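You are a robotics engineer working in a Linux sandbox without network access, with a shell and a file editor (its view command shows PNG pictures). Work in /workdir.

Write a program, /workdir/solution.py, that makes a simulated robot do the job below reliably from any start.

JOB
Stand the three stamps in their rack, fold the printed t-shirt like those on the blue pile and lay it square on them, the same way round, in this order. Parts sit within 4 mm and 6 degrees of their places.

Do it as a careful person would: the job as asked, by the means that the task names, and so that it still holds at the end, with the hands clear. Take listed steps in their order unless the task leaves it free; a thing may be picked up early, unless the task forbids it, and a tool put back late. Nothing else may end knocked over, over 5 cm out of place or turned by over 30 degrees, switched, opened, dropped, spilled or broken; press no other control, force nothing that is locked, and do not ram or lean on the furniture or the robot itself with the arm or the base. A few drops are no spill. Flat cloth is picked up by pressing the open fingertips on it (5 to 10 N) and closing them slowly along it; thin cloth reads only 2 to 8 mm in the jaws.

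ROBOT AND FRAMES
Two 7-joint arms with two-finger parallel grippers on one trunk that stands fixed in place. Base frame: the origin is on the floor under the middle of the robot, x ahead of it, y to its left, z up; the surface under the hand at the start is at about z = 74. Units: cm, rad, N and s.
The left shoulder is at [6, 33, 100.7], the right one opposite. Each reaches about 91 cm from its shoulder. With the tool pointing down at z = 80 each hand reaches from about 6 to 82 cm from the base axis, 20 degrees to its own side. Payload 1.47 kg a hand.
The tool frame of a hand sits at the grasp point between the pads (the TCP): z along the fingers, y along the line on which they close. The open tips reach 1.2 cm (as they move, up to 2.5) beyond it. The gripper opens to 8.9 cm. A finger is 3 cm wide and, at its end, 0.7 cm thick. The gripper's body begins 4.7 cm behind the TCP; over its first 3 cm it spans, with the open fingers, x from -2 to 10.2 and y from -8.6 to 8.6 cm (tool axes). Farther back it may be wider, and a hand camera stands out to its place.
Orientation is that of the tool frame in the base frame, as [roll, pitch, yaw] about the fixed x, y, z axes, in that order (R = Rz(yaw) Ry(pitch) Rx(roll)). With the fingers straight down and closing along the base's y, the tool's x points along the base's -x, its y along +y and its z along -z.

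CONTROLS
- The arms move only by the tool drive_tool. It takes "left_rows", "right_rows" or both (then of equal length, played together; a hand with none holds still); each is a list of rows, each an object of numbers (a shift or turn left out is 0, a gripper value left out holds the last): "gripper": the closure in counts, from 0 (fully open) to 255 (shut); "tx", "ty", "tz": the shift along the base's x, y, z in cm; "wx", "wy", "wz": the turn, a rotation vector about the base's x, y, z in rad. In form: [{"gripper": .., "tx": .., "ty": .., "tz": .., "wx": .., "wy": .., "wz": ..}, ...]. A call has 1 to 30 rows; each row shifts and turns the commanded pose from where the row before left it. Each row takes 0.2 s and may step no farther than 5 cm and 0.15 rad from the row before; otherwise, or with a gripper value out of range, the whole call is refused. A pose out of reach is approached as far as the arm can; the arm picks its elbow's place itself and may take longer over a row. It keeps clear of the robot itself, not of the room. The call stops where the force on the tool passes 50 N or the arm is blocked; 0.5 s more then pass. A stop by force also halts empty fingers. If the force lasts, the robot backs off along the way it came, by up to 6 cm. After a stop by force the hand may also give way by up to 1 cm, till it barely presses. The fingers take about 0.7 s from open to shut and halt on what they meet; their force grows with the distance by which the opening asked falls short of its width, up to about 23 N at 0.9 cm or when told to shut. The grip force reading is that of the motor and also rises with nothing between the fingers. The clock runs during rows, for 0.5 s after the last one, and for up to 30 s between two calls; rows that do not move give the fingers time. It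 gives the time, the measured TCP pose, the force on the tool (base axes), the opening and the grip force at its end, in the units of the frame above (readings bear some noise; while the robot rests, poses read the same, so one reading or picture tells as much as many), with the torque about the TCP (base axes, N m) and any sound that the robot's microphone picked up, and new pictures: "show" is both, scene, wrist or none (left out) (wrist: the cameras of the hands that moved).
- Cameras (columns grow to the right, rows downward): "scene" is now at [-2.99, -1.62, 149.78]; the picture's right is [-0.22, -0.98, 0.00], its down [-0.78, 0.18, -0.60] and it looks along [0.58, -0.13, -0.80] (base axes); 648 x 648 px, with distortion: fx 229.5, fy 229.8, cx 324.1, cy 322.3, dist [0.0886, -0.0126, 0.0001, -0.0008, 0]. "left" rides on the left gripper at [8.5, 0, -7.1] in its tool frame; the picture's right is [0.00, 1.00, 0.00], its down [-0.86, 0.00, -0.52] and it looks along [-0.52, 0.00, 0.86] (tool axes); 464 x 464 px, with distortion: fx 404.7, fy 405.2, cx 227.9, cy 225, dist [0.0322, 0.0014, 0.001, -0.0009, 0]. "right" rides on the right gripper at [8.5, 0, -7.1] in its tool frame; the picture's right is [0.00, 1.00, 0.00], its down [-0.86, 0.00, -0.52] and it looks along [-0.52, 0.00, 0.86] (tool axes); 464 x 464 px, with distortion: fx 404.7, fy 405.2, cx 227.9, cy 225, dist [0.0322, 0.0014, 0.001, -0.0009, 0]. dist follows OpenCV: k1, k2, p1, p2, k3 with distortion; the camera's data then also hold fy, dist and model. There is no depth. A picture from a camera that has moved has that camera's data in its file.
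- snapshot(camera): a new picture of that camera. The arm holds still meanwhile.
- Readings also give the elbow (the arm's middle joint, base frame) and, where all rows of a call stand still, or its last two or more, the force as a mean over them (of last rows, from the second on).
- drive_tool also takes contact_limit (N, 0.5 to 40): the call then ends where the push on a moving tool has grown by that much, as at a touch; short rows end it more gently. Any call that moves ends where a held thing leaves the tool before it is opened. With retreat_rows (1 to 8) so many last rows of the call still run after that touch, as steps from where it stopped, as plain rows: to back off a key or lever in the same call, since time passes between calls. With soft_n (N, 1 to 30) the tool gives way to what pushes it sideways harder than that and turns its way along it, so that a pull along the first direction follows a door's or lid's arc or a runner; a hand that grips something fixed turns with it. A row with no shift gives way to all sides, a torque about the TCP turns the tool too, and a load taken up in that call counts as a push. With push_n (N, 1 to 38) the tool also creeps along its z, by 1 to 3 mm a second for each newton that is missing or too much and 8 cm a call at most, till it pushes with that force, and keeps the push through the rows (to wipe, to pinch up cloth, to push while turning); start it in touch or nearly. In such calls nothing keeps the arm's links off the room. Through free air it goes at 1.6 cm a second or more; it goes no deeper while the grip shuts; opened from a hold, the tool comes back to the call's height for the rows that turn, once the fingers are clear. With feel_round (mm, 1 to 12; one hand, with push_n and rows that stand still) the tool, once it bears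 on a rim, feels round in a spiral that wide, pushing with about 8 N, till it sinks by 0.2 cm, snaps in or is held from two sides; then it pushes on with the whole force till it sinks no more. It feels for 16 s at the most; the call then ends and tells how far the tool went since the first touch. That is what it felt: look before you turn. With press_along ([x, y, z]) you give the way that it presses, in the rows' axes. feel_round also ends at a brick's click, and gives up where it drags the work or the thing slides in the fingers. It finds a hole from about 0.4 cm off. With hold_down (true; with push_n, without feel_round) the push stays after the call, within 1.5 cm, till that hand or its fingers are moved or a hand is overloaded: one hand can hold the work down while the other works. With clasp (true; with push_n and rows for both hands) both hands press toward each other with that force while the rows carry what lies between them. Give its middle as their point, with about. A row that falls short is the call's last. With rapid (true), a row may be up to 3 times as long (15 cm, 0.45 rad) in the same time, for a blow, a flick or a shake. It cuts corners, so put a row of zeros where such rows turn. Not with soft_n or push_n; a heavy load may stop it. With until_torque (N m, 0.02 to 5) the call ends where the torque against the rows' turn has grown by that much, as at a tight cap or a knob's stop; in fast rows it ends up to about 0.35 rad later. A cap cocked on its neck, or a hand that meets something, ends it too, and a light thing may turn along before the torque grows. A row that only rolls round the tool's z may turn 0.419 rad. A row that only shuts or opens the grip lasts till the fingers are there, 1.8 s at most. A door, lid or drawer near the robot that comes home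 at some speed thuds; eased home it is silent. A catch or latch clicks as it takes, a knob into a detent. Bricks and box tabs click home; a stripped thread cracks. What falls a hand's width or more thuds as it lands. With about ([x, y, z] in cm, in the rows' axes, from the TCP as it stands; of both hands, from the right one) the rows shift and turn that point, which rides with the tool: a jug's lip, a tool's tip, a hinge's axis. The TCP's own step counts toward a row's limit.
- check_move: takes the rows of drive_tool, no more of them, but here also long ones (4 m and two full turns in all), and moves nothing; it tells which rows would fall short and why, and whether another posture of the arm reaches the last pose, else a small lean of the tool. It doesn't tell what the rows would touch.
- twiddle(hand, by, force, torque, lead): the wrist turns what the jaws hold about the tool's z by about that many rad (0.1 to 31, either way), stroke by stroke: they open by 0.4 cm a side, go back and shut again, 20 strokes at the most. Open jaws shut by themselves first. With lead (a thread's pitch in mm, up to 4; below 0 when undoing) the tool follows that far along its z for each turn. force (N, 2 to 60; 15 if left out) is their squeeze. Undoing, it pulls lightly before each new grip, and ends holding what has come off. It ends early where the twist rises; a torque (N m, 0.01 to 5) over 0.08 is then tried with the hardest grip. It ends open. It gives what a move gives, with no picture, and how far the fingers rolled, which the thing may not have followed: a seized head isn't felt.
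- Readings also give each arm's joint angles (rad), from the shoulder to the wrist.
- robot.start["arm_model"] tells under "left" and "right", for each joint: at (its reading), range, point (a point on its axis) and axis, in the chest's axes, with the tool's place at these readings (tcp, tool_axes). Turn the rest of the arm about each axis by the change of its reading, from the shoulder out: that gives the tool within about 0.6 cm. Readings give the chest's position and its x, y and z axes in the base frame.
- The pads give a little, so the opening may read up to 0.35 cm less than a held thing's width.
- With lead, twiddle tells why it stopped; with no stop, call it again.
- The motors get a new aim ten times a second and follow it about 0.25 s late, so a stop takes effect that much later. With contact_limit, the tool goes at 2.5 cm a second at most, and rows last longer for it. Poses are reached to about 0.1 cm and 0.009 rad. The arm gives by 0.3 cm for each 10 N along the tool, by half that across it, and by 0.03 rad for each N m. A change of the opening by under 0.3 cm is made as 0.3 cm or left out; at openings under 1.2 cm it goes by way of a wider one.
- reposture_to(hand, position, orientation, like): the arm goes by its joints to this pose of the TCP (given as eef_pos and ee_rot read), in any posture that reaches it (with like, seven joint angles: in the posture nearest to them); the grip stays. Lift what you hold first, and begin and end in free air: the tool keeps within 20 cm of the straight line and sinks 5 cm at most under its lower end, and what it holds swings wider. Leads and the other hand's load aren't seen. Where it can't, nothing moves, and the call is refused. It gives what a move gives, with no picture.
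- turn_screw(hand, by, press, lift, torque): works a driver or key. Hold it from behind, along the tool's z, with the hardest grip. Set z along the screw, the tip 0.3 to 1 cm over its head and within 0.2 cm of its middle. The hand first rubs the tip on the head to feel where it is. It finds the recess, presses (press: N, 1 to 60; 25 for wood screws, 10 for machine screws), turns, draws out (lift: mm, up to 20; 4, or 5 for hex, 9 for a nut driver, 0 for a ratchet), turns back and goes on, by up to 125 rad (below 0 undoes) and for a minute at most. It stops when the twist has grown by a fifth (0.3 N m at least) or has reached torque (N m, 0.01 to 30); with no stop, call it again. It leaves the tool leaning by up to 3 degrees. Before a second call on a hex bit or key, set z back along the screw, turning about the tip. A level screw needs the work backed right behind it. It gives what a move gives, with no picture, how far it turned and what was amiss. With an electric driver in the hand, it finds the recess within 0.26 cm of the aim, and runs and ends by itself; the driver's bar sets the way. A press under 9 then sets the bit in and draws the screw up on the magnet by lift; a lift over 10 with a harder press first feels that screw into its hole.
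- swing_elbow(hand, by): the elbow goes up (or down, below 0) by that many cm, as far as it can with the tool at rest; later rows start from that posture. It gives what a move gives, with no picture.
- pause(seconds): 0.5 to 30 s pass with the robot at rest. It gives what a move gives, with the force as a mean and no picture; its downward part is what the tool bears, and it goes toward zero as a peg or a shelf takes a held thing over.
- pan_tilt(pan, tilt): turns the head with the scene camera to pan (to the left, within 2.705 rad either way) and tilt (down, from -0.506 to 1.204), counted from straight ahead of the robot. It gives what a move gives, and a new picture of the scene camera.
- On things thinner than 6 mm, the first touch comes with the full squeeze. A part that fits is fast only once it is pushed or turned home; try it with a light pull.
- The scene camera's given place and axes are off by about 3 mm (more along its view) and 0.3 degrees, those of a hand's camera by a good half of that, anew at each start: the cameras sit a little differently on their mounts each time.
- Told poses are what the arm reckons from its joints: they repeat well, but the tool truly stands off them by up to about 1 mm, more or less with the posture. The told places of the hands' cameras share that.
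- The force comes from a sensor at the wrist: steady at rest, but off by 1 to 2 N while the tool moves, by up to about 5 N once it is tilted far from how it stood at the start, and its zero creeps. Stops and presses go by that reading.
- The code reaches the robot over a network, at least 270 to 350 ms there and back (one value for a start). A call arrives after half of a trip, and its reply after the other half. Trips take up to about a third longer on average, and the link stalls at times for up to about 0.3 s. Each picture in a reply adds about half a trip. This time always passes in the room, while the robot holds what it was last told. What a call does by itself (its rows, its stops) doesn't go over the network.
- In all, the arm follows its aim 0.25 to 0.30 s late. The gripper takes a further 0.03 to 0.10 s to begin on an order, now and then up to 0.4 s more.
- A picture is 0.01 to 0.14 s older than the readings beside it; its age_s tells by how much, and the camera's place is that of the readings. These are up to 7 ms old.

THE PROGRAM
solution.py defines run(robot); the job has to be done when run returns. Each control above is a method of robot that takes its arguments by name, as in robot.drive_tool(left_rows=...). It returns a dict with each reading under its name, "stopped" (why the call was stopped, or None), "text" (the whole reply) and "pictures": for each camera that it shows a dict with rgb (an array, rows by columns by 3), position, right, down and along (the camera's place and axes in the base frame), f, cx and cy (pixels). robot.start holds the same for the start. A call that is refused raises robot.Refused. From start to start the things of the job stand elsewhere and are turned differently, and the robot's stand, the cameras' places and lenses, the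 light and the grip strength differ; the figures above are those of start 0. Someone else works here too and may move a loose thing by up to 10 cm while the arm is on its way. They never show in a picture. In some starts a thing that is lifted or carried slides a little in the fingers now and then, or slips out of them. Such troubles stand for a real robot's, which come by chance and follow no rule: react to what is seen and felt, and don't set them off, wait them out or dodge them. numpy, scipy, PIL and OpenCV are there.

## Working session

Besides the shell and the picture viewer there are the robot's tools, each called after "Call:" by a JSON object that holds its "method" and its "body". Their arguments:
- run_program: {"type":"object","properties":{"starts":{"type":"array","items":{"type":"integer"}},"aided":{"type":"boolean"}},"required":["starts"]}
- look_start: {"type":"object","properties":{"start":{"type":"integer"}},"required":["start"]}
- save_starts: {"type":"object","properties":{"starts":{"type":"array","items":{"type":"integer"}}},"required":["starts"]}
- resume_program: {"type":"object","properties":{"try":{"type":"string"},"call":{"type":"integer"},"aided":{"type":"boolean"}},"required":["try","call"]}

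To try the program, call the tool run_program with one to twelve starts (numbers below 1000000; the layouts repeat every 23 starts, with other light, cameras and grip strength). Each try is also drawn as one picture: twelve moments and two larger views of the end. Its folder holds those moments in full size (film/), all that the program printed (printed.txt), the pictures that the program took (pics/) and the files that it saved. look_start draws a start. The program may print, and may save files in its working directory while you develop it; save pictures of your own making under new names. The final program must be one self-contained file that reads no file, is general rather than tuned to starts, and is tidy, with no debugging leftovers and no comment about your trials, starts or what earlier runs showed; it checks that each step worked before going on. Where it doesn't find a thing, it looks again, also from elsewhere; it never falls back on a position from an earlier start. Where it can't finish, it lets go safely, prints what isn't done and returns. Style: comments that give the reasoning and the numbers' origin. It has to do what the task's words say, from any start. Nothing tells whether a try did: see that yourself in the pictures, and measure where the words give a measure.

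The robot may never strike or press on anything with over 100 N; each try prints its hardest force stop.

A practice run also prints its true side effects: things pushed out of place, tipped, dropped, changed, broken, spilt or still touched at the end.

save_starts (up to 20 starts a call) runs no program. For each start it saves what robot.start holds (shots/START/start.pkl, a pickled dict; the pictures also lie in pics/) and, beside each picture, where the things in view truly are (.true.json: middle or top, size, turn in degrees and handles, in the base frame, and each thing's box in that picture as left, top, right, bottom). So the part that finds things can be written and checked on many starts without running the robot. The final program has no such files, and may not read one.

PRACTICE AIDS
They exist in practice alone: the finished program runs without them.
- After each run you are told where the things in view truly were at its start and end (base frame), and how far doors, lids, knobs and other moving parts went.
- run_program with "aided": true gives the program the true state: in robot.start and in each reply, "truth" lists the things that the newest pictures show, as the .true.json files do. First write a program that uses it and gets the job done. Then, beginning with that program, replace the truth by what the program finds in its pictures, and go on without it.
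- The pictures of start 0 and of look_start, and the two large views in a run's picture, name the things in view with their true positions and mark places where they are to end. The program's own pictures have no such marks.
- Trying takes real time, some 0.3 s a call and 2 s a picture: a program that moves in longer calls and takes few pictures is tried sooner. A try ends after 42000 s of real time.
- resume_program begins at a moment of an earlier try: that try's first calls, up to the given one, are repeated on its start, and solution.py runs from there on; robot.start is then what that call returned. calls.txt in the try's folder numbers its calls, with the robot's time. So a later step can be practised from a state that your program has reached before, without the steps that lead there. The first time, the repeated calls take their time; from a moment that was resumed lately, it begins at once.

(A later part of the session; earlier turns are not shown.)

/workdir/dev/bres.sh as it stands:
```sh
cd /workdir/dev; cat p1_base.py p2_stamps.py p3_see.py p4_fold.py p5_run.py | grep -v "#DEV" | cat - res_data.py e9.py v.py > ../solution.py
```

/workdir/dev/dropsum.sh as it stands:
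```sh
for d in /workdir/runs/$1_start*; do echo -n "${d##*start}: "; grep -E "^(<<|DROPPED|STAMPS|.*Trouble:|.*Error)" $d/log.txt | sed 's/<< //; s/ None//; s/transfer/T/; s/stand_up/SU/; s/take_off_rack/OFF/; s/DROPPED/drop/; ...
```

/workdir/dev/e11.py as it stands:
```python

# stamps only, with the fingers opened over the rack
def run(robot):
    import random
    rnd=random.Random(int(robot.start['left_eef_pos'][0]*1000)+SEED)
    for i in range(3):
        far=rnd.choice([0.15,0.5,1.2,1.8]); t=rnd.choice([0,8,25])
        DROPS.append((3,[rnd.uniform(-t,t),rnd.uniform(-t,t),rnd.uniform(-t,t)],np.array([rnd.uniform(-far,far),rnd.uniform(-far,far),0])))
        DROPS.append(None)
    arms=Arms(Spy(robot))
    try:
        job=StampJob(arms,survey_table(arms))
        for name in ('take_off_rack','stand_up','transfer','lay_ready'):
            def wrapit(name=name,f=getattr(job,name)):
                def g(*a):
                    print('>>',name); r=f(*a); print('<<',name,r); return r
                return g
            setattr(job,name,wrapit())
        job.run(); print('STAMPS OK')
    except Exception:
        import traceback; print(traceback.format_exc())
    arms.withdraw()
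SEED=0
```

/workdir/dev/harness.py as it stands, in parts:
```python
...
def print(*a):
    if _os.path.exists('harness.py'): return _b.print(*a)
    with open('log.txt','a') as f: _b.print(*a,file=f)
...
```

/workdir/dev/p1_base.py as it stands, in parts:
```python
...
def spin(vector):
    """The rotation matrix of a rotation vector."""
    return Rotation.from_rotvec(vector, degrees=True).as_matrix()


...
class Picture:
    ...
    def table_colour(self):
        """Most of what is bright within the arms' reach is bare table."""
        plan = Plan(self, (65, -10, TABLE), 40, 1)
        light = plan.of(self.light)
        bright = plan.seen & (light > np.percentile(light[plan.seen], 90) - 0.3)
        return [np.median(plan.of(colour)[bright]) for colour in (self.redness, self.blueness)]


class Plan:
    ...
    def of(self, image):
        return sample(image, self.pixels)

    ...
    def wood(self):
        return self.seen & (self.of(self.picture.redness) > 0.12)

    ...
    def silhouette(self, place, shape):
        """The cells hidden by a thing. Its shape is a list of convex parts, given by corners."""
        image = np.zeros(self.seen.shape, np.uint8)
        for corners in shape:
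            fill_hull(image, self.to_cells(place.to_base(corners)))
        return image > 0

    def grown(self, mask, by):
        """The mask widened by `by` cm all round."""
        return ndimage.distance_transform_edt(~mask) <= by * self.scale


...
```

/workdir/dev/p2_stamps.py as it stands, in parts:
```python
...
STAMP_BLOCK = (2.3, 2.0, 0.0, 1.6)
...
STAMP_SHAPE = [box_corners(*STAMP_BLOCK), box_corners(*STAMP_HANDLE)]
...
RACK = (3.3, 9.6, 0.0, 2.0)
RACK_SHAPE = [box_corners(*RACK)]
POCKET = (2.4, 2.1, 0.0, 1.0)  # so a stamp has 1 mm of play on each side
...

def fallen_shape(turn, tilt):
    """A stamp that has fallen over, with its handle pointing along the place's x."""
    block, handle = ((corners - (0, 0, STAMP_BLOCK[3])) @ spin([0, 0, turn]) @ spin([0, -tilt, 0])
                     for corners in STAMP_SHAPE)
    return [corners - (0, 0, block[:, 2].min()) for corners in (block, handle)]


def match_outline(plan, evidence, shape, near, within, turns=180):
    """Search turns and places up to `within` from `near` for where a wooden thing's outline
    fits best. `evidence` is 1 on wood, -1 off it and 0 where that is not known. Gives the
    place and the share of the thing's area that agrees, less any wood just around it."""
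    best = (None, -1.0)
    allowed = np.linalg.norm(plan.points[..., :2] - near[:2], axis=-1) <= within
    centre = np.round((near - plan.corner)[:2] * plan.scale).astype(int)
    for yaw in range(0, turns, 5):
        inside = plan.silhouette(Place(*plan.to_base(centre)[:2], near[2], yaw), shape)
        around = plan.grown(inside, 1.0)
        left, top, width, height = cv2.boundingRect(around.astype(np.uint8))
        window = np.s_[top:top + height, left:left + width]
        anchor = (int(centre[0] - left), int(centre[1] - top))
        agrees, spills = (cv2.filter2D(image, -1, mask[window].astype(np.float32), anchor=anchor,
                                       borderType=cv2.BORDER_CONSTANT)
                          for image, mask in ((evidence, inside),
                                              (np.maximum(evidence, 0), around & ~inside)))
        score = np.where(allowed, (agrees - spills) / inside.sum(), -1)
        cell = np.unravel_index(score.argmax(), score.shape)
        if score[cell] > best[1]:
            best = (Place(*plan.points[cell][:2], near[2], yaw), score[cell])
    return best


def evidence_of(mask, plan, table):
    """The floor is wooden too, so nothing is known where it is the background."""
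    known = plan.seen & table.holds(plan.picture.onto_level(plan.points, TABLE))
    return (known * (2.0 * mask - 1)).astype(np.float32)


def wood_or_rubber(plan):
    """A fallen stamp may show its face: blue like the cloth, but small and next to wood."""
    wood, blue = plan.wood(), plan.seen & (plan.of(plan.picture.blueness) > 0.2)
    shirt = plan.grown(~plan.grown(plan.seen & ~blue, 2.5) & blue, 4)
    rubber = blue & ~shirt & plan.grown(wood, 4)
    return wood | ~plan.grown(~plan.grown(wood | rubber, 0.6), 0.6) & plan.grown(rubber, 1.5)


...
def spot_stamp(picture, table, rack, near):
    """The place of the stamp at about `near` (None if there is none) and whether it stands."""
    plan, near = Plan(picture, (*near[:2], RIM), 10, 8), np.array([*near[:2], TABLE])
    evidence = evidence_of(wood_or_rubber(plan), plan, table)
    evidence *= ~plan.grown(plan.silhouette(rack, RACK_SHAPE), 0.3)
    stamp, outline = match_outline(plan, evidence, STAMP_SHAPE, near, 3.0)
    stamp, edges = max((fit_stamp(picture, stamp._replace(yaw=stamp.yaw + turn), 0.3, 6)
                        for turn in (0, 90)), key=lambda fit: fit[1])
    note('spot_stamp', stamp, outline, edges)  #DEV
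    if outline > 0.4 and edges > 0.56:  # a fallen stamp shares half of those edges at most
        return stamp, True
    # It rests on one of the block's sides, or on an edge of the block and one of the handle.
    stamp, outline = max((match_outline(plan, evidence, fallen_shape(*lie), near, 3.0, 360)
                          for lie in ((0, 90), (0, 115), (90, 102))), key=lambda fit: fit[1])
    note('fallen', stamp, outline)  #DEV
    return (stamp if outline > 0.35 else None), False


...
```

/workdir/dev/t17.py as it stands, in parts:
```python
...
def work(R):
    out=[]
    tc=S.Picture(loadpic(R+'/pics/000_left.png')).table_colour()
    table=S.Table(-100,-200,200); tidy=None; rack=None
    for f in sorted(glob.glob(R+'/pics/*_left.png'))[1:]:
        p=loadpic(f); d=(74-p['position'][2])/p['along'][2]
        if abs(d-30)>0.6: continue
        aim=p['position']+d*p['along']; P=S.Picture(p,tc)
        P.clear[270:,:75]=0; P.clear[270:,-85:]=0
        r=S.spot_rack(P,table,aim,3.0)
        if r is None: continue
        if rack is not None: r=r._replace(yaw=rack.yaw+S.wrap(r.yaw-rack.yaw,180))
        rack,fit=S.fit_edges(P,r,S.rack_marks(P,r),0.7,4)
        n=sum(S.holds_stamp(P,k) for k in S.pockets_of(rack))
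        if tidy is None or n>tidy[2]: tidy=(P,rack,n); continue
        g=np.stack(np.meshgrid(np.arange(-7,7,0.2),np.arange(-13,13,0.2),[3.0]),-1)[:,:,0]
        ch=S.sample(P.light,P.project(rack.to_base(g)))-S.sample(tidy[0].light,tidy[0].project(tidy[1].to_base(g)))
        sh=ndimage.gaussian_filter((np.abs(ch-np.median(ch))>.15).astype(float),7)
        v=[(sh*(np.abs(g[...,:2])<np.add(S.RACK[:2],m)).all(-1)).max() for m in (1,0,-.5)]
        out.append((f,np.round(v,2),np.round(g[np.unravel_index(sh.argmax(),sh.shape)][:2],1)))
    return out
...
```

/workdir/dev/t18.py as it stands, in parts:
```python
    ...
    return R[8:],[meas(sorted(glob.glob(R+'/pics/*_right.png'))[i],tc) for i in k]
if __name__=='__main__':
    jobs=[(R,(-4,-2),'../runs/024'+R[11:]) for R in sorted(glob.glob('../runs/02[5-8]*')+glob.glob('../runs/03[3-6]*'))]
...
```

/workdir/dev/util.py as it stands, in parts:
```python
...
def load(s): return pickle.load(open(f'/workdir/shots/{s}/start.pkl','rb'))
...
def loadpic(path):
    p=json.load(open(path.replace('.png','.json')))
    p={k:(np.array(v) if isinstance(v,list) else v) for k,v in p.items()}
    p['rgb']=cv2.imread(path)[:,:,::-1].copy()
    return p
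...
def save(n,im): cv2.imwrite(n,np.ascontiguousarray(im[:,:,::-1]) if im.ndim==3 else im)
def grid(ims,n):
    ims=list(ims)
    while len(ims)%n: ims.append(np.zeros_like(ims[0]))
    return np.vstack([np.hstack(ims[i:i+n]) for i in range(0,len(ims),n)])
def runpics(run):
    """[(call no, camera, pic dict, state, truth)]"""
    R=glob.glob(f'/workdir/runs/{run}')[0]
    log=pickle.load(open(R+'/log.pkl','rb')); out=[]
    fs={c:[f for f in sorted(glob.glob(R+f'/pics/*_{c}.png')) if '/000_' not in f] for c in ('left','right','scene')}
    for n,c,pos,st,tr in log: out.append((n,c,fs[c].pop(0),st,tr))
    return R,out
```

Call:
{"method": "run_program", "body": {"starts": [0,3,6,9,11,12,13,14], "aided": true}}

```text
start 0: the program ran to its end; ended at 410 s after 162 calls; force stops 0; side effects: none; picture: runs/053_start0/film.png
truly, at the start (base frame, cm): stamp rack middle [57.5, 13.5, 75.0], turned 180.0 degrees; carved stamp middle [41.9, 6.9, 76.3], turned 143.0 degrees; carved stamp middle [48.8, 26.9, 76.3], turned -168.0 degrees; carved stamp middle [47.8, 16.4, 76.3], turned 112.0 degrees; printed t-shirt middle [60.1, -20.0, 74.2], its own corners (two of the hem, then the upper outer ends) [[37.0, -3.3, 74.2], [37.0, -36.6, 74.2], [71.6, -45.2, 74.3], [71.6, 5.2, 74.3]], the middle of its top edge [80.4, -20.0, 74.2], 100% lying open
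truly, at the end (base frame, cm): stamp rack middle [57.1, 13.9, 75.0], turned -180.0 degrees; carved stamp middle [57.2, 13.8, 77.3], turned -180.0 degrees; carved stamp middle [57.1, 20.0, 77.3], turned 180.0 degrees; carved stamp middle [57.1, 7.6, 77.3], turned -179.0 degrees; printed t-shirt middle [60.1, -20.0, 74.2], its own corners (two of the hem, then the upper outer ends) [[37.0, -3.3, 74.2], [37.0, -36.6, 74.2], [71.6, -45.2, 74.3], [71.6, 5.2, 74.3]], the middle of its top edge [80.4, -20.0, 74.2], 100% lying open; folded blue t-shirt middle [54.7, -59.0, 77.1], turned -92.0 degrees

start 3: the program ran to its end; ended at 303 s after 119 calls; force stops 0; side effects: none; picture: runs/053_start3/film.png
truly, at the start (base frame, cm): stamp rack middle [66.5, 21.9, 75.0], turned -172.0 degrees; carved stamp middle [53.7, 10.3, 76.3], turned 59.0 degrees; carved stamp middle [51.5, 27.2, 76.3], turned 165.0 degrees; carved stamp middle [43.0, 14.1, 76.3], turned -87.0 degrees; printed t-shirt middle [65.1, -15.0, 74.2], its own corners (two of the hem, then the upper outer ends) [[42.0, 1.7, 74.2], [42.0, -31.6, 74.2], [76.6, -40.2, 74.3], [76.6, 10.2, 74.3]], the middle of its top edge [85.4, -15.0, 74.2], 100% lying open
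truly, at the end (base frame, cm): stamp rack middle [66.0, 22.3, 75.0], turned -172.0 degrees; carved stamp middle [67.0, 16.2, 77.3], turned -171.0 degrees; carved stamp middle [65.3, 28.4, 77.3], turned -173.0 degrees; carved stamp middle [66.1, 22.3, 77.3], turned 8.0 degrees; printed t-shirt middle [65.1, -15.0, 74.2], its own corners (two of the hem, then the upper outer ends) [[42.0, 1.7, 74.2], [42.0, -31.6, 74.2], [76.6, -40.2, 74.3], [76.6, 10.2, 74.3]], the middle of its top edge [85.4, -15.0, 74.2], 100% lying open

start 6: the program ran to its end; ended at 479 s after 187 calls; force stops 0; side effects: none; picture: runs/053_start6/film.png
truly, at the start (base frame, cm): stamp rack middle [71.0, 27.4, 75.0], turned -111.0 degrees; carved stamp middle [70.2, 15.3, 76.3], turned 98.0 degrees; carved stamp middle [57.0, 2.0, 76.3], turned -91.0 degrees; carved stamp middle [51.9, 19.0, 76.3], turned -20.0 degrees; printed t-shirt middle [65.1, -20.0, 74.2], its own corners (two of the hem, then the upper outer ends) [[42.0, -3.3, 74.2], [42.0, -36.6, 74.2], [76.6, -45.2, 74.3], [76.6, 5.2, 74.3]], the middle of its top edge [85.4, -20.0, 74.2], 100% lying open
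truly, at the end (base frame, cm): stamp rack middle [70.4, 27.3, 75.0], turned -110.0 degrees; carved stamp middle [70.5, 27.3, 77.3], turned 69.0 degrees; carved stamp middle [64.7, 29.5, 77.3], turned -111.0 degrees; carved stamp middle [76.3, 25.2, 77.3], turned 70.0 degrees; printed t-shirt middle [65.1, -20.0, 74.2], its own corners (two of the hem, then the upper outer ends) [[42.0, -3.3, 74.2], [42.0, -36.6, 74.2], [76.6, -45.2, 74.3], [76.6, 5.2, 74.3]], the middle of its top edge [85.4, -20.0, 74.2], 100% lying open

start 9: the program ran to its end; ended at 443 s after 171 calls; force stops 0; side effects: none; picture: runs/053_start9/film.png
truly, at the start (base frame, cm): stamp rack middle [62.5, 24.0, 75.0], turned 95.0 degrees; carved stamp middle [47.7, 0.7, 76.3], turned -170.0 degrees; carved stamp middle [70.3, 9.9, 76.3], turned -106.0 degrees; carved stamp middle [46.3, 25.6, 76.3], turned -16.0 degrees; printed t-shirt middle [65.1, -20.0, 74.2], its own corners (two of the hem, then the upper outer ends) [[42.0, -3.3, 74.2], [42.0, -36.6, 74.2], [76.6, -45.2, 74.3], [76.6, 5.2, 74.3]], the middle of its top edge [85.4, -20.0, 74.2], 100% lying open
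truly, at the end (base frame, cm): stamp rack middle [61.8, 24.3, 75.0], turned 96.0 degrees; carved stamp middle [61.9, 24.2, 77.3], turned -85.0 degrees; carved stamp middle [68.0, 24.8, 77.3], turned -85.0 degrees; carved stamp middle [55.7, 23.6, 77.3], turned -84.0 degrees; printed t-shirt middle [65.1, -20.0, 74.2], its own corners (two of the hem, then the upper outer ends) [[42.0, -3.3, 74.2], [42.0, -36.6, 74.2], [76.6, -45.2, 74.3], [76.6, 5.2, 74.3]], the middle of its top edge [85.4, -20.0, 74.2], 100% lying open; folded blue t-shirt middle [54.4, -56.4, 77.1], turned -77.0 degrees

start 11: the program ran to its end; ended at 342 s after 134 calls; force stops 0; side effects: none; picture: runs/053_start11/film.png
truly, at the start (base frame, cm): stamp rack middle [74.0, 19.0, 75.0], turned 53.0 degrees; carved stamp middle [49.0, -3.5, 76.3], turned -133.0 degrees; carved stamp middle [57.9, 0.8, 76.3], turned 102.0 degrees; carved stamp middle [68.4, -9.0, 76.3], turned 162.0 degrees; printed t-shirt middle [70.1, -30.0, 74.2], its own corners (two of the hem, then the upper outer ends) [[47.0, -13.3, 74.2], [47.0, -46.6, 74.2], [81.6, -55.2, 74.3], [81.6, -4.8, 74.3]], the middle of its top edge [90.4, -30.0, 74.2], 100% lying open
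truly, at the end (base frame, cm): stamp rack middle [73.8, 19.4, 75.0], turned 52.0 degrees; carved stamp middle [78.7, 15.6, 77.3], turned -127.0 degrees; carved stamp middle [69.0, 23.2, 77.3], turned 51.0 degrees; carved stamp middle [73.9, 19.3, 77.3], turned -128.0 degrees; printed t-shirt middle [70.1, -30.0, 74.2], its own corners (two of the hem, then the upper outer ends) [[47.0, -13.3, 74.2], [47.0, -46.6, 74.2], [81.6, -55.2, 74.3], [81.6, -4.8, 74.3]], the middle of its top edge [90.4, -30.0, 74.2], 100% lying open

start 12: the program ran to its end; ended at 326 s after 124 calls; force stops 0; side effects: none; picture: runs/053_start12/film.png
truly, at the start (base frame, cm): stamp rack middle [60.7, 19.5, 75.0], turned -86.0 degrees; carved stamp middle [54.4, -5.2, 76.3], turned 171.0 degrees; carved stamp middle [57.5, 3.8, 76.3], turned -52.0 degrees; carved stamp middle [65.1, 4.8, 76.3], turned 38.0 degrees; printed t-shirt middle [70.1, -30.0, 74.2], its own corners (two of the hem, then the upper outer ends) [[47.0, -13.3, 74.2], [47.0, -46.6, 74.2], [81.6, -55.2, 74.3], [81.6, -4.8, 74.3]], the middle of its top edge [90.4, -30.0, 74.2], 100% lying open
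truly, at the end (base frame, cm): stamp rack middle [59.9, 20.5, 75.0], turned -85.0 degrees; carved stamp middle [53.8, 19.9, 77.3], turned -85.0 degrees; carved stamp middle [66.1, 20.9, 77.3], turned -85.0 degrees; carved stamp middle [59.9, 20.4, 77.3], turned 95.0 degrees; printed t-shirt middle [70.1, -30.0, 74.2], its own corners (two of the hem, then the upper outer ends) [[47.0, -13.3, 74.2], [47.0, -46.6, 74.2], [81.6, -55.2, 74.3], [81.6, -4.8, 74.3]], the middle of its top edge [90.4, -30.0, 74.2], 100% lying open

start 13: the program ran to its end; ended at 462 s after 180 calls; force stops 0; side effects: none; picture: runs/053_start13/film.png
truly, at the start (base frame, cm): stamp rack middle [67.7, 10.6, 75.0], turned -88.0 degrees; carved stamp middle [59.9, 20.1, 76.3], turned -46.0 degrees; carved stamp middle [45.5, -6.5, 76.3], turned 19.0 degrees; carved stamp middle [58.3, -0.7, 76.3], turned -76.0 degrees; printed t-shirt middle [60.1, -30.0, 74.2], its own corners (two of the hem, then the upper outer ends) [[37.0, -13.3, 74.2], [37.0, -46.6, 74.2], [71.6, -55.2, 74.3], [71.6, -4.8, 74.3]], the middle of its top edge [80.4, -30.0, 74.2], 100% lying open
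truly, at the end (base frame, cm): stamp rack middle [67.3, 10.8, 75.0], turned -89.0 degrees; carved stamp middle [61.2, 10.6, 77.3], turned -89.0 degrees; carved stamp middle [67.4, 10.8, 77.3], turned -89.0 degrees; carved stamp middle [73.6, 10.9, 77.3], turned -90.0 degrees; printed t-shirt middle [60.1, -30.0, 74.2], its own corners (two of the hem, then the upper outer ends) [[37.0, -13.3, 74.2], [37.0, -46.6, 74.2], [71.6, -55.2, 74.3], [71.6, -4.8, 74.3]], the middle of its top edge [80.4, -30.0, 74.2], 100% lying open

start 14: the program ran to its end; ended at 383 s after 144 calls; force stops 0; side effects: none; picture: runs/053_start14/film.png
truly, at the start (base frame, cm): stamp rack middle [62.9, 20.0, 75.0], turned 112.0 degrees; carved stamp middle [47.5, 8.0, 76.3], turned -3.0 degrees; carved stamp middle [64.9, -4.1, 76.3], turned 113.0 degrees; carved stamp middle [54.3, -3.6, 76.3], turned 10.0 degrees; printed t-shirt middle [70.1, -30.0, 74.2], its own corners (two of the hem, then the upper outer ends) [[47.0, -13.3, 74.2], [47.0, -46.6, 74.2], [81.6, -55.2, 74.3], [81.6, -4.8, 74.3]], the middle of its top edge [90.4, -30.0, 74.2], 100% lying open
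truly, at the end (base frame, cm): stamp rack middle [62.2, 20.1, 75.0], turned 112.0 degrees; carved stamp middle [56.5, 17.8, 77.3], turned 112.0 degrees; carved stamp middle [68.0, 22.3, 77.3], turned -68.0 degrees; carved stamp middle [62.3, 20.1, 77.3], turned 111.0 degrees; printed t-shirt middle [70.1, -30.0, 74.2], its own corners (two of the hem, then the upper outer ends) [[47.0, -13.3, 74.2], [47.0, -46.6, 74.2], [81.6, -55.2, 74.3], [81.6, -4.8, 74.3]], the middle of its top edge [90.4, -30.0, 74.2], 100% lying open
```

```bash
cd /workdir; sh dev/dropsum.sh 053
```

```text
0: drop T T T drop T OFF True SU T SU drop T SU T STAMPS OK  short:0 ref:1
11: drop T T drop T OFF True T SU drop T OFF True T STAMPS OK  short:0 ref:0
12: drop T OFF True T drop T OFF True T drop T OFF True T STAMPS OK  short:0 ref:0
13: drop T T drop T OFF True (lay) SU SU T (lay) SU SU drop T OFF True T STAMPS OK  short:0 ref:0
14: drop T T drop T OFF True T drop T OFF True T SU T STAMPS OK  short:0 ref:0
3: drop T T drop T OFF True T drop T SU T STAMPS OK  short:0 ref:0
6: drop T T OFF False drop T OFF False T drop T OFF True T (lay) SU (lay) SU SU T STAMPS OK  short:1 ref:0
9: drop T OFF True SU T drop T OFF True (lay) SU T SU drop T OFF True T STAMPS OK  short:0 ref:0
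```

```bash
cd /workdir; grep -B3 -A4 REFUSED runs/053_start0/log.txt | cut -c1-330; echo; awk '/>> lay_ready/{n++} n>=1' runs/053_start6/log.txt | head -42 | grep -v "snapshot\|handle\|rack" | cut -c1-260; grep fallen runs/053_start6/log.txt
```

```text
   # handle 0.61
   # handle 0.6
   # on rack 0.0 [49.86, 0.83, 77.0]
REFUSED reposture_to it found no way there; nothing moved {'hand': 'left', 'position': '[36.0, 36.0, 116.0]', 'orientation': '[3.14, 0.0, -1.57]', 'like': '[-0.1, 0.3, 0.0, 1.7, 0.0, 1.2, -1.67]'}
@100 check_move every row is in reach
@101 [254|217] drive l:[36.05, 36.03, 115.95] F[0.3, 0.3, 0.0] w8.86 e[3, 54, 122] j[1.3, -0.9, -0.7, 1.9, -0.6, 2.0, -1.0] 
@102 snapshot scene 
@103 [258|220] repos l:[46.84, 20.56, 92.51] F[-0.3, 0.3, 0.1] w8.86 e[6, 32, 130] j[-0.0, -0.2, 0.1, 2.5, 0.8, 0.8, -1.7] 

>> lay_ready
@118 [302|257] repos l:[81.9, 21.85, 89.59] F[-0.2, -0.5, 0.1] w8.89 e[32, 33, 116] j[-0.0, 0.9, 0.2, 1.1, 0.3, 0.8, -0.9] 
@119 [304|258] drive l:[81.88, 21.85, 89.55] F[-0.2, -0.4, 0.2] w7.48 e[32, 33, 116] j[-0.0, 0.9, 0.2, 1.1, 0.3, 0.8, -0.9] 
@120 [309|261] drive l:[81.9, 21.86, 77.62] F[-0.1, -0.4, 0.4] w7.48 e[34, 33, 111] j[-0.0, 1.1, 0.2, 1.2, 0.3, 0.6, -1.0] 
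@121 [312|263] drive l:[81.9, 21.89, 77.69] F[-0.3, -0.4, 2.4] w4.0 e[34, 33, 111] j[-0.0, 1.1, 0.2, 1.2, 0.3, 0.6, -1.0] 
@123 [317|269] drive l:[61.89, 21.82, 85.15] F[-0.2, -0.5, -0.3] w4.0 e[18, 28, 127] j[0.5, 0.3, -0.2, 2.3, 0.3, 0.1, -0.2] left 
@124 [324|276] drive l:[61.94, 21.84, 77.9] F[-0.5, -0.5, 0.3] w4.0 e[23, 28, 124] j[0.3, 0.5, -0.0, 2.3, 0.3, -0.1, -0.2] stopped in row 28 (left hand): the force on the tool changed by as much as was asked; the commanded pose now lies on the row's line, as f
@125 [326|277] drive l:[61.85, 21.84, 89.89] F[-0.5, -0.4, 0.2] w5.39 e[15, 29, 129] j[0.6, 0.2, -0.4, 2.3, 0.2, 0.2, -0.1] 
<< lay_ready None
<< stand_up None
@126 [328|278] drive l:[61.9, 21.86, 89.9] F[-0.4, -0.5, 0.3] w8.89 e[15, 29, 129] j[0.6, 0.2, -0.4, 2.3, 0.2, 0.2, -0.1] 
@127 [331|280] repos l:[69.89, 30.8, 93.53] F[-0.1, -0.6, 0.0] w8.89 e[30, 41, 116] j[-0.4, 0.9, 0.5, 1.0, 0.1, 1.5, -2.0] 
@129 [335|283] repos l:[36.0, 36.05, 115.93] F[0.0, -0.7, 0.4] w8.89 e[-4, 32, 129] j[-0.1, -0.5, -0.0, 2.0, -0.0, 1.7, -1.7] 
@131 [337|285] repos l:[62.2, 24.97, 92.56] F[-0.3, -0.4, 0.6] w8.89 e[18, 35, 128] j[-0.3, 0.2, 0.3, 2.0, 0.6, 0.8, -1.6] 
   # spot_stamp [61.21, 21.68, 74.0, 76.98] 0.26 0.45
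   # fallen [61.54, 21.42, 74.0, 45.0] 0.29
@133 [340|288] repos l:[58.68, 18.92, 108.61] F[-0.8, -0.3, 0.4] w8.89 e[12, 33, 130] j[-0.2, 0.0, 0.3, 1.8, 0.5, 1.2, -1.4] 
@135 [342|290] repos l:[60.24, 24.68, 92.53] F[-0.3, -0.4, 0.2] w8.89 e[16, 35, 128] j[-0.4, 0.2, 0.5, 2.0, 0.6, 0.8, -1.6] 
   # spot_stamp [61.42, 21.83, 74.0, 73.02] 0.32 0.42
   # fallen [61.42, 21.58, 74.0, 170.0] 0.34
@137 [346|293] repos l:[59.83, -0.79, 108.51] F[-0.2, -0.4, 0.2] w8.89 e[21, 29, 126] j[0.1, 0.4, 0.3, 1.4, 0.4, 1.2, -1.2] 
@139 [349|295] repos l:[57.67, 35.42, 108.47] F[-0.3, -0.5, 0.4] w8.89 e[10, 34, 130] j[0.1, -0.1, -0.3, 1.9, 0.5, 1.2, -1.4] 
@141 [353|297] repos l:[59.88, 25.0, 92.54] F[-0.3, -0.4, 0.3] w8.89 e[16, 35, 129] j[-0.4, 0.2, 0.4, 2.1, 0.6, 0.8, -1.6] 
   # spot_stamp [61.38, 21.55, 74.0, 77.57] 0.34 0.42
   # fallen [61.46, 21.67, 74.0, 170.0] 0.37
>> stand_up
>> lay_ready
@143 [357|301] repos l:[61.45, 21.72, 89.33] F[-0.2, -0.5, 0.4] w8.89 e[22, 31, 126] j[0.0, 0.4, 0.2, 1.7, -0.1, 1.0, 0.1] 
@144 [358|302] drive l:[61.44, 21.7, 89.33] F[-0.2, -0.6, 0.2] w7.48 e[22, 31, 126] j[0.0, 0.4, 0.2, 1.8, -0.1, 1.0, 0.1] 
   # fallen [82.33, 21.42, 74.0, 225.0] 0.41
   # fallen [61.54, 21.42, 74.0, 45.0] 0.29
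   # fallen [61.42, 21.58, 74.0, 170.0] 0.34
   # fallen [61.46, 21.67, 74.0, 170.0] 0.37
   # fallen [56.25, 19.33, 74.0, 260.0] 0.34
   # fallen [56.33, 19.42, 74.0, 260.0] 0.37
```

```bash
cd /workdir/dev; grep -h "# fallen" ../runs/05[23]_start*/log.txt | awk '{print $NF}' | sort -n | tr '\n' ' '; cat > fal.py <<'E'
import sys,pickle,glob,re,numpy as np,cv2
from util import *
src=''.join(l for f in ('p1_base.py','p2_stamps.py') for l in open(f) if '#DEV' not in l)
S={}; exec(src,S)
def collect(runs):
    cases=[]
    for R in runs:
        name=R.split('/')[-1]
        _,pics=runpics(name)
        col=S['Picture'](loadpic(R+'/pics/000_left.png')).table_colour()
        n=None; rack=None; seen=[]
        for l in open(R+'/log.txt'):
            if l.startswith('@'): n=int(l.split()[0][1:])
            if '# rack' in l: rack=eval(re.search(r'\[.*\]',l).group())
            if '# fallen' in l:
                pl=eval(re.search(r'\[.*\]',l).group())
                p=[q for q in pics if q[0]==n and q[1]=='left'][0]
                key=(round(pl[0]),round(pl[1]),pl[3])
                if any(abs(key[0]-k[0])+abs(key[1]-k[1])<2 and abs(key[2]-k[2])<11 for k in seen): continue
                seen.append(key)
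                tr=min([t for t in p[4] if 'stamp' in t['name'] and 'rack' not in t['name']],key=lambda t:np.hypot(t['centre'][0]-pl[0],t['centre'][1]-pl[1]))
                cases.append(dict(name=name,data=loadpic(p[2]),col=col,rack=rack,pl=pl,score=float(l.split()[-1]),truth=tr))
    return cases
if __name__=='__main__':
    cases=collect(sorted(glob.glob('../runs/05[23]_start*')))
    pickle.dump(cases,open('fallen.pkl','wb')); print(len(cases)); print(cases[0]['truth'])
    ims=[]
    for c in sorted(cases,key=lambda c:c['score']):
        P=S['Picture'](c['data'],c['col']); plan=S['Plan'](P,(*c['pl'][:2],76),5,16)
        im=np.stack([plan.of(c['data']['rgb'][...,i].astype(float)) for i in range(3)],-1); im=np.clip((im/255)**0.7*255,0,255).astype(np.uint8).copy()
        for m,colr in ((S['wood_or_rubber'](plan),(0,255,0)),):
            cv2.drawContours(im,cv2.findContours(m.astype(np.uint8),cv2.RETR_LIST,cv2.CHAIN_APPROX_NONE)[0],-1,colr,1)
        a=np.radians(c['pl'][3]); cv2.line(im,(80,80),(int(80+70*np.cos(a)),int(80+70*np.sin(a))),(255,0,0),1)
        cv2.putText(im,f"{c['name'][1:3]}/{c['name'][9:]} {c['score']}",(2,12),0,.45,(255,0,0)); ims.append(im)
    save('a.png',grid(ims,8))
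E
python fal.py
```

```text
0.28 0.29 0.3 0.31 0.31 0.34 0.34 0.35 0.35 0.37 0.37 0.39 0.39 0.39 0.39 0.4 0.4 0.4 0.4 0.4 0.41 0.41 0.41 0.41 0.42 0.42 0.42 0.42 0.42 0.43 0.43 0.43 0.43 0.43 0.43 0.43 0.44 0.44 0.45 0.45 0.46 0.46 0.46 0.47 0.47 0.51 0.52 0.52 0.54 0.55 0.56 0.56 0.57 0.6 0.6 0.66 0.7 0.75 Traceback (most recent call last):
  File "/workdir/dev/fal.py", line 25, in <module>
    cases=collect(sorted(glob.glob('../runs/05[23]_start*')))
  File "/workdir/dev/fal.py", line 21, in collect
    tr=min([t for t in p[4] if 'stamp' in t['name'] and 'rack' not in t['name']],key=lambda t:np.hypot(t['centre'][0]-pl[0],t['centre'][1]-pl[1]))
ValueError: min() iterable argument is empty
```

View /workdir/dev/a.png

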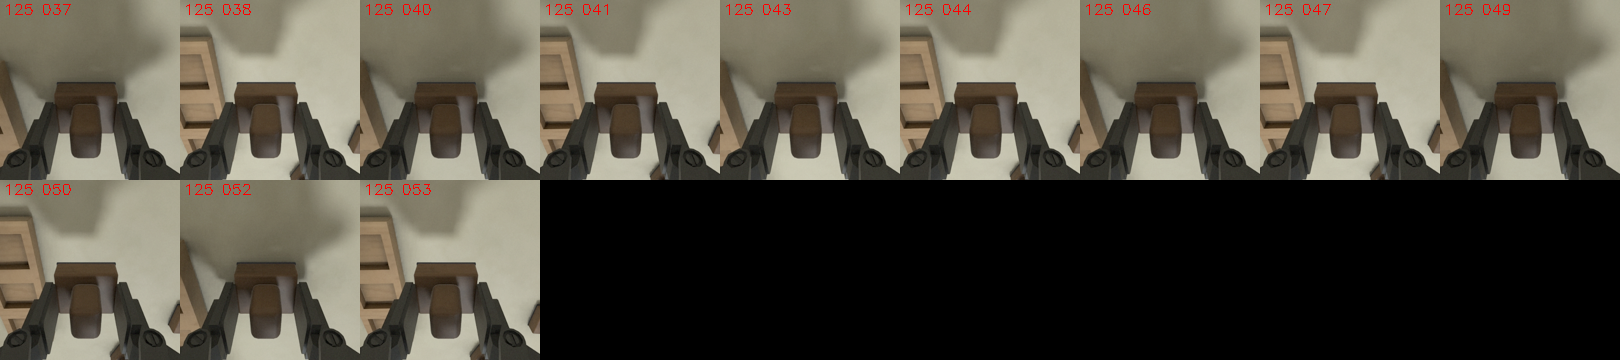

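```bash
cd /workdir/dev; sed -i "s/t\['centre'\]\[1\]-pl\[1\]))/t['centre'][1]-pl[1]),default=None)/" fal.py; python fal.py
```

```text
30
{'name': 'carved stamp', 'centre': [72.8, -1.1, 76.1], 'size': [4.6, 4.0, 4.6], 'yaw': -124.0, 'tilt': 115, 'foot_top_z': [73.1, 79.2]}
```

View /workdir/dev/a.png

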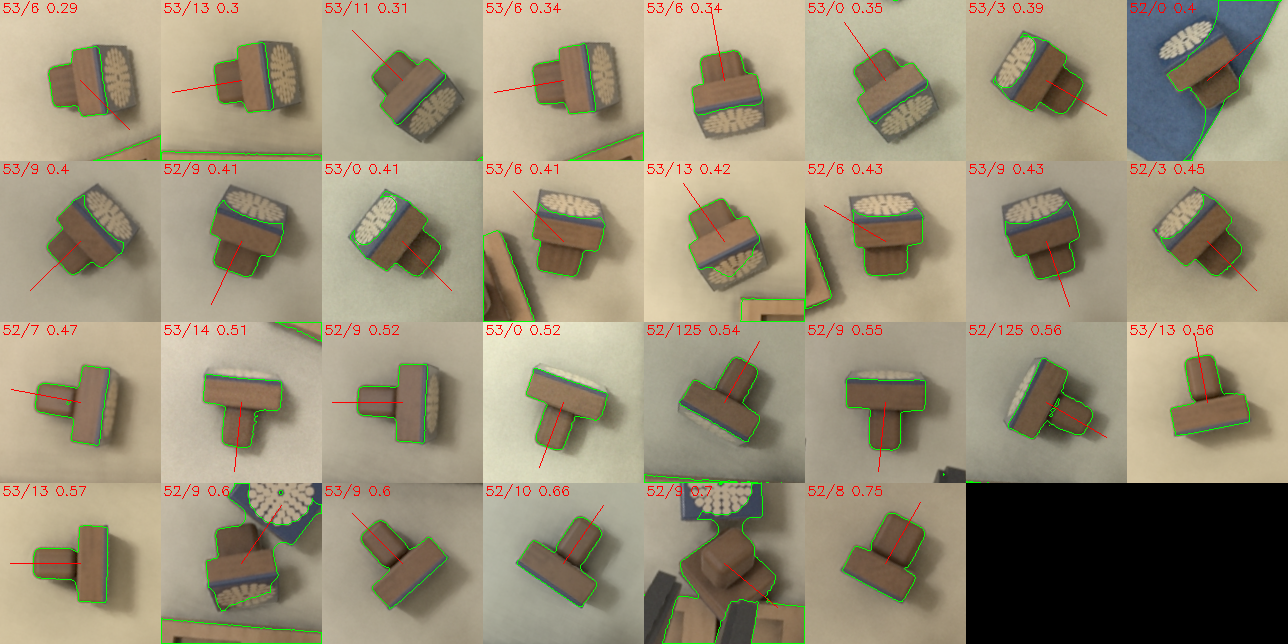

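```bash
cd /workdir/dev; python - <<'E'
def sub(path, old, new):
    s=open(path).read(); assert s.count(old)==1,(path,old); open(path,'w').write(s.replace(old,new))
sub('p2_stamps.py','''    """A stamp that has fallen over, with its handle pointing along the place's x."""
    block, handle = ((corners - (0, 0, STAMP_BLOCK[3])) @ spin([0, 0, turn]) @ spin([0, -tilt, 0])
                     for corners in STAMP_SHAPE)
    return [corners - (0, 0, block[:, 2].min()) for corners in (block, handle)]
''','''    """The wood that shows of a fallen stamp whose handle points along the place's x. Its face
    is rubber, which leaves the handle and the upper side of the block."""
    block, handle = ((corners - (0, 0, STAMP_BLOCK[3])) @ spin([0, 0, turn]) @ spin([0, -tilt, 0])
                     for corners in STAMP_SHAPE)
    upper_side = block[np.argsort(block[:, 2])[4:]]
    return [corners - (0, 0, block[:, 2].min()) for corners in (upper_side, handle)]
''')
sub('p2_stamps.py','''    evidence = evidence_of(wood_or_rubber(plan), plan, table)
    evidence *=''','''    evidence = evidence_of(plan.wood(), plan, table)
    evidence *=''')
E
cat > fal2.py <<'E'
from fal import *
cases=pickle.load(open('fallen.pkl','rb')); ims=[]
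table=S['Table'](20,-100,80)
for c in sorted(cases,key=lambda c:c['score']):
    P=S['Picture'](c['data'],c['col']); rack=S['Place'](*c['rack']); near=np.array([*c['pl'][:2],74.])
    plan=S['Plan'](P,(*near[:2],76),10,8)
    ev=S['evidence_of'](plan.wood(),plan,table); ev*=~plan.grown(plan.silhouette(rack,S['RACK_SHAPE']),.3)
    res=[S['match_outline'](plan,ev,S['fallen_shape'](*lie),near,3.0,360) for lie in eval(sys.argv[1])]
    k=int(np.argmax([r[1] for r in res])); st,sc=res[k]
    stands=S['spot_stamp'](P,table,rack,near)[1]
    plan=S['Plan'](P,(*st[:2],76),5,16)
    im=np.stack([plan.of(c['data']['rgb'][...,i].astype(float)) for i in range(3)],-1); im=np.clip((im/255)**0.7*255,0,255).astype(np.uint8).copy()
    for m,colr in ((plan.wood(),(0,255,0)),(plan.silhouette(st,S['fallen_shape'](*eval(sys.argv[1])[k])),(255,255,0))):
        cv2.drawContours(im,cv2.findContours(m.astype(np.uint8),cv2.RETR_LIST,cv2.CHAIN_APPROX_NONE)[0],-1,colr,1)
    a=np.radians(st.yaw); cv2.line(im,(80,80),(int(80+70*np.cos(a)),int(80+70*np.sin(a))),(255,0,0),1)
    cv2.putText(im,f"{sc:.2f} k{k} t{(c['truth'] or {}).get('tilt')} {'STANDS'*stands}",(2,12),0,.45,(255,0,0)); ims.append(im)
save('a.png',grid(ims,8))
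E
python fal2.py "((0, 90), (90, 90), (0, 115), (90, 102))"
```

```text
(no output)
```

View /workdir/dev/a.png

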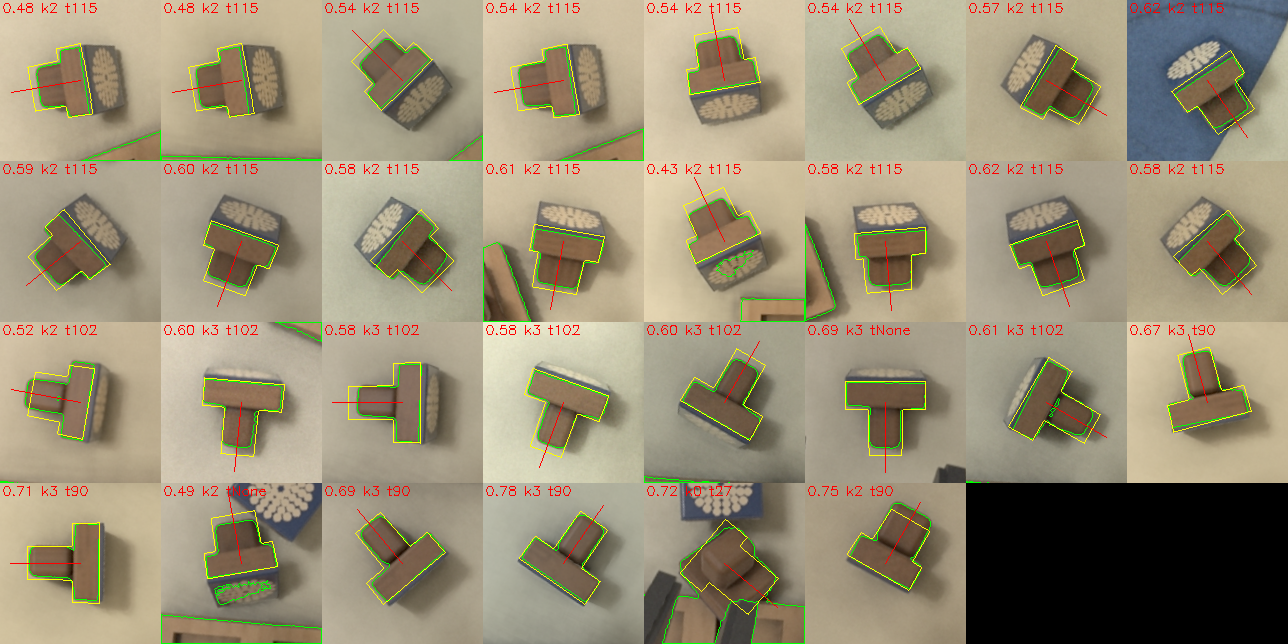

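```bash
cd /workdir/dev; cat > fal3.py <<'E'
from fal import *
src=''.join(l for f in ('p1_base.py','p2_stamps.py') for l in open(f))
N=[]; S={'note':lambda *a:N.append(a)}; exec(src,S)
table=S['Table'](20,-100,80); out=[]
for R in sorted(glob.glob('../runs/053_start*')):
    _,pics=runpics(R.split('/')[-1]); col=S['Picture'](loadpic(R+'/pics/000_left.png')).table_colour()
    sc=[q for q in pics if q[1]=='scene'][0]; table=S['find_table'](S['Picture'](loadpic(sc[2]),S['Picture'](loadpic(R+'/pics/000_scene.png')).table_colour()))
    for l in open(R+'/log.txt'):
        if l.startswith('@'): n=int(l.split()[0][1:])
        if '# rack' in l: rack=eval(re.search(r'\[.*\]',l).group())
        if '# spot_stamp' in l:
            o,e=map(float,l.split()[-2:])
            if e<0.56: continue
            pl=eval(re.search(r'\[.*\]',l).group()); p=[q for q in pics if q[0]==n and q[1]=='left'][0]
            N.clear(); st,up=S['spot_stamp'](S['Picture'](loadpic(p[2]),col),table,S['Place'](*rack),np.array(pl[:3]))
            out.append((o,N[0][2],e,N[0][3],up))
out=np.array(out,float); print(len(out),out.min(0).round(2),out.mean(0).round(2),np.abs(out[:,2]-out[:,3]).max())
E
python fal3.py; sed -i 's/^SEED=0/SEED=1/' e11.py; cat p1_base.py p2_stamps.py p3_see.py p4_fold.py p5_run.py harness.py e11.py > ../solution.py
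```

```text
51 [0.76 0.77 0.64 0.64 1.  ] [0.83 0.83 0.7  0.7  1.  ] 0.005134735708030247
```

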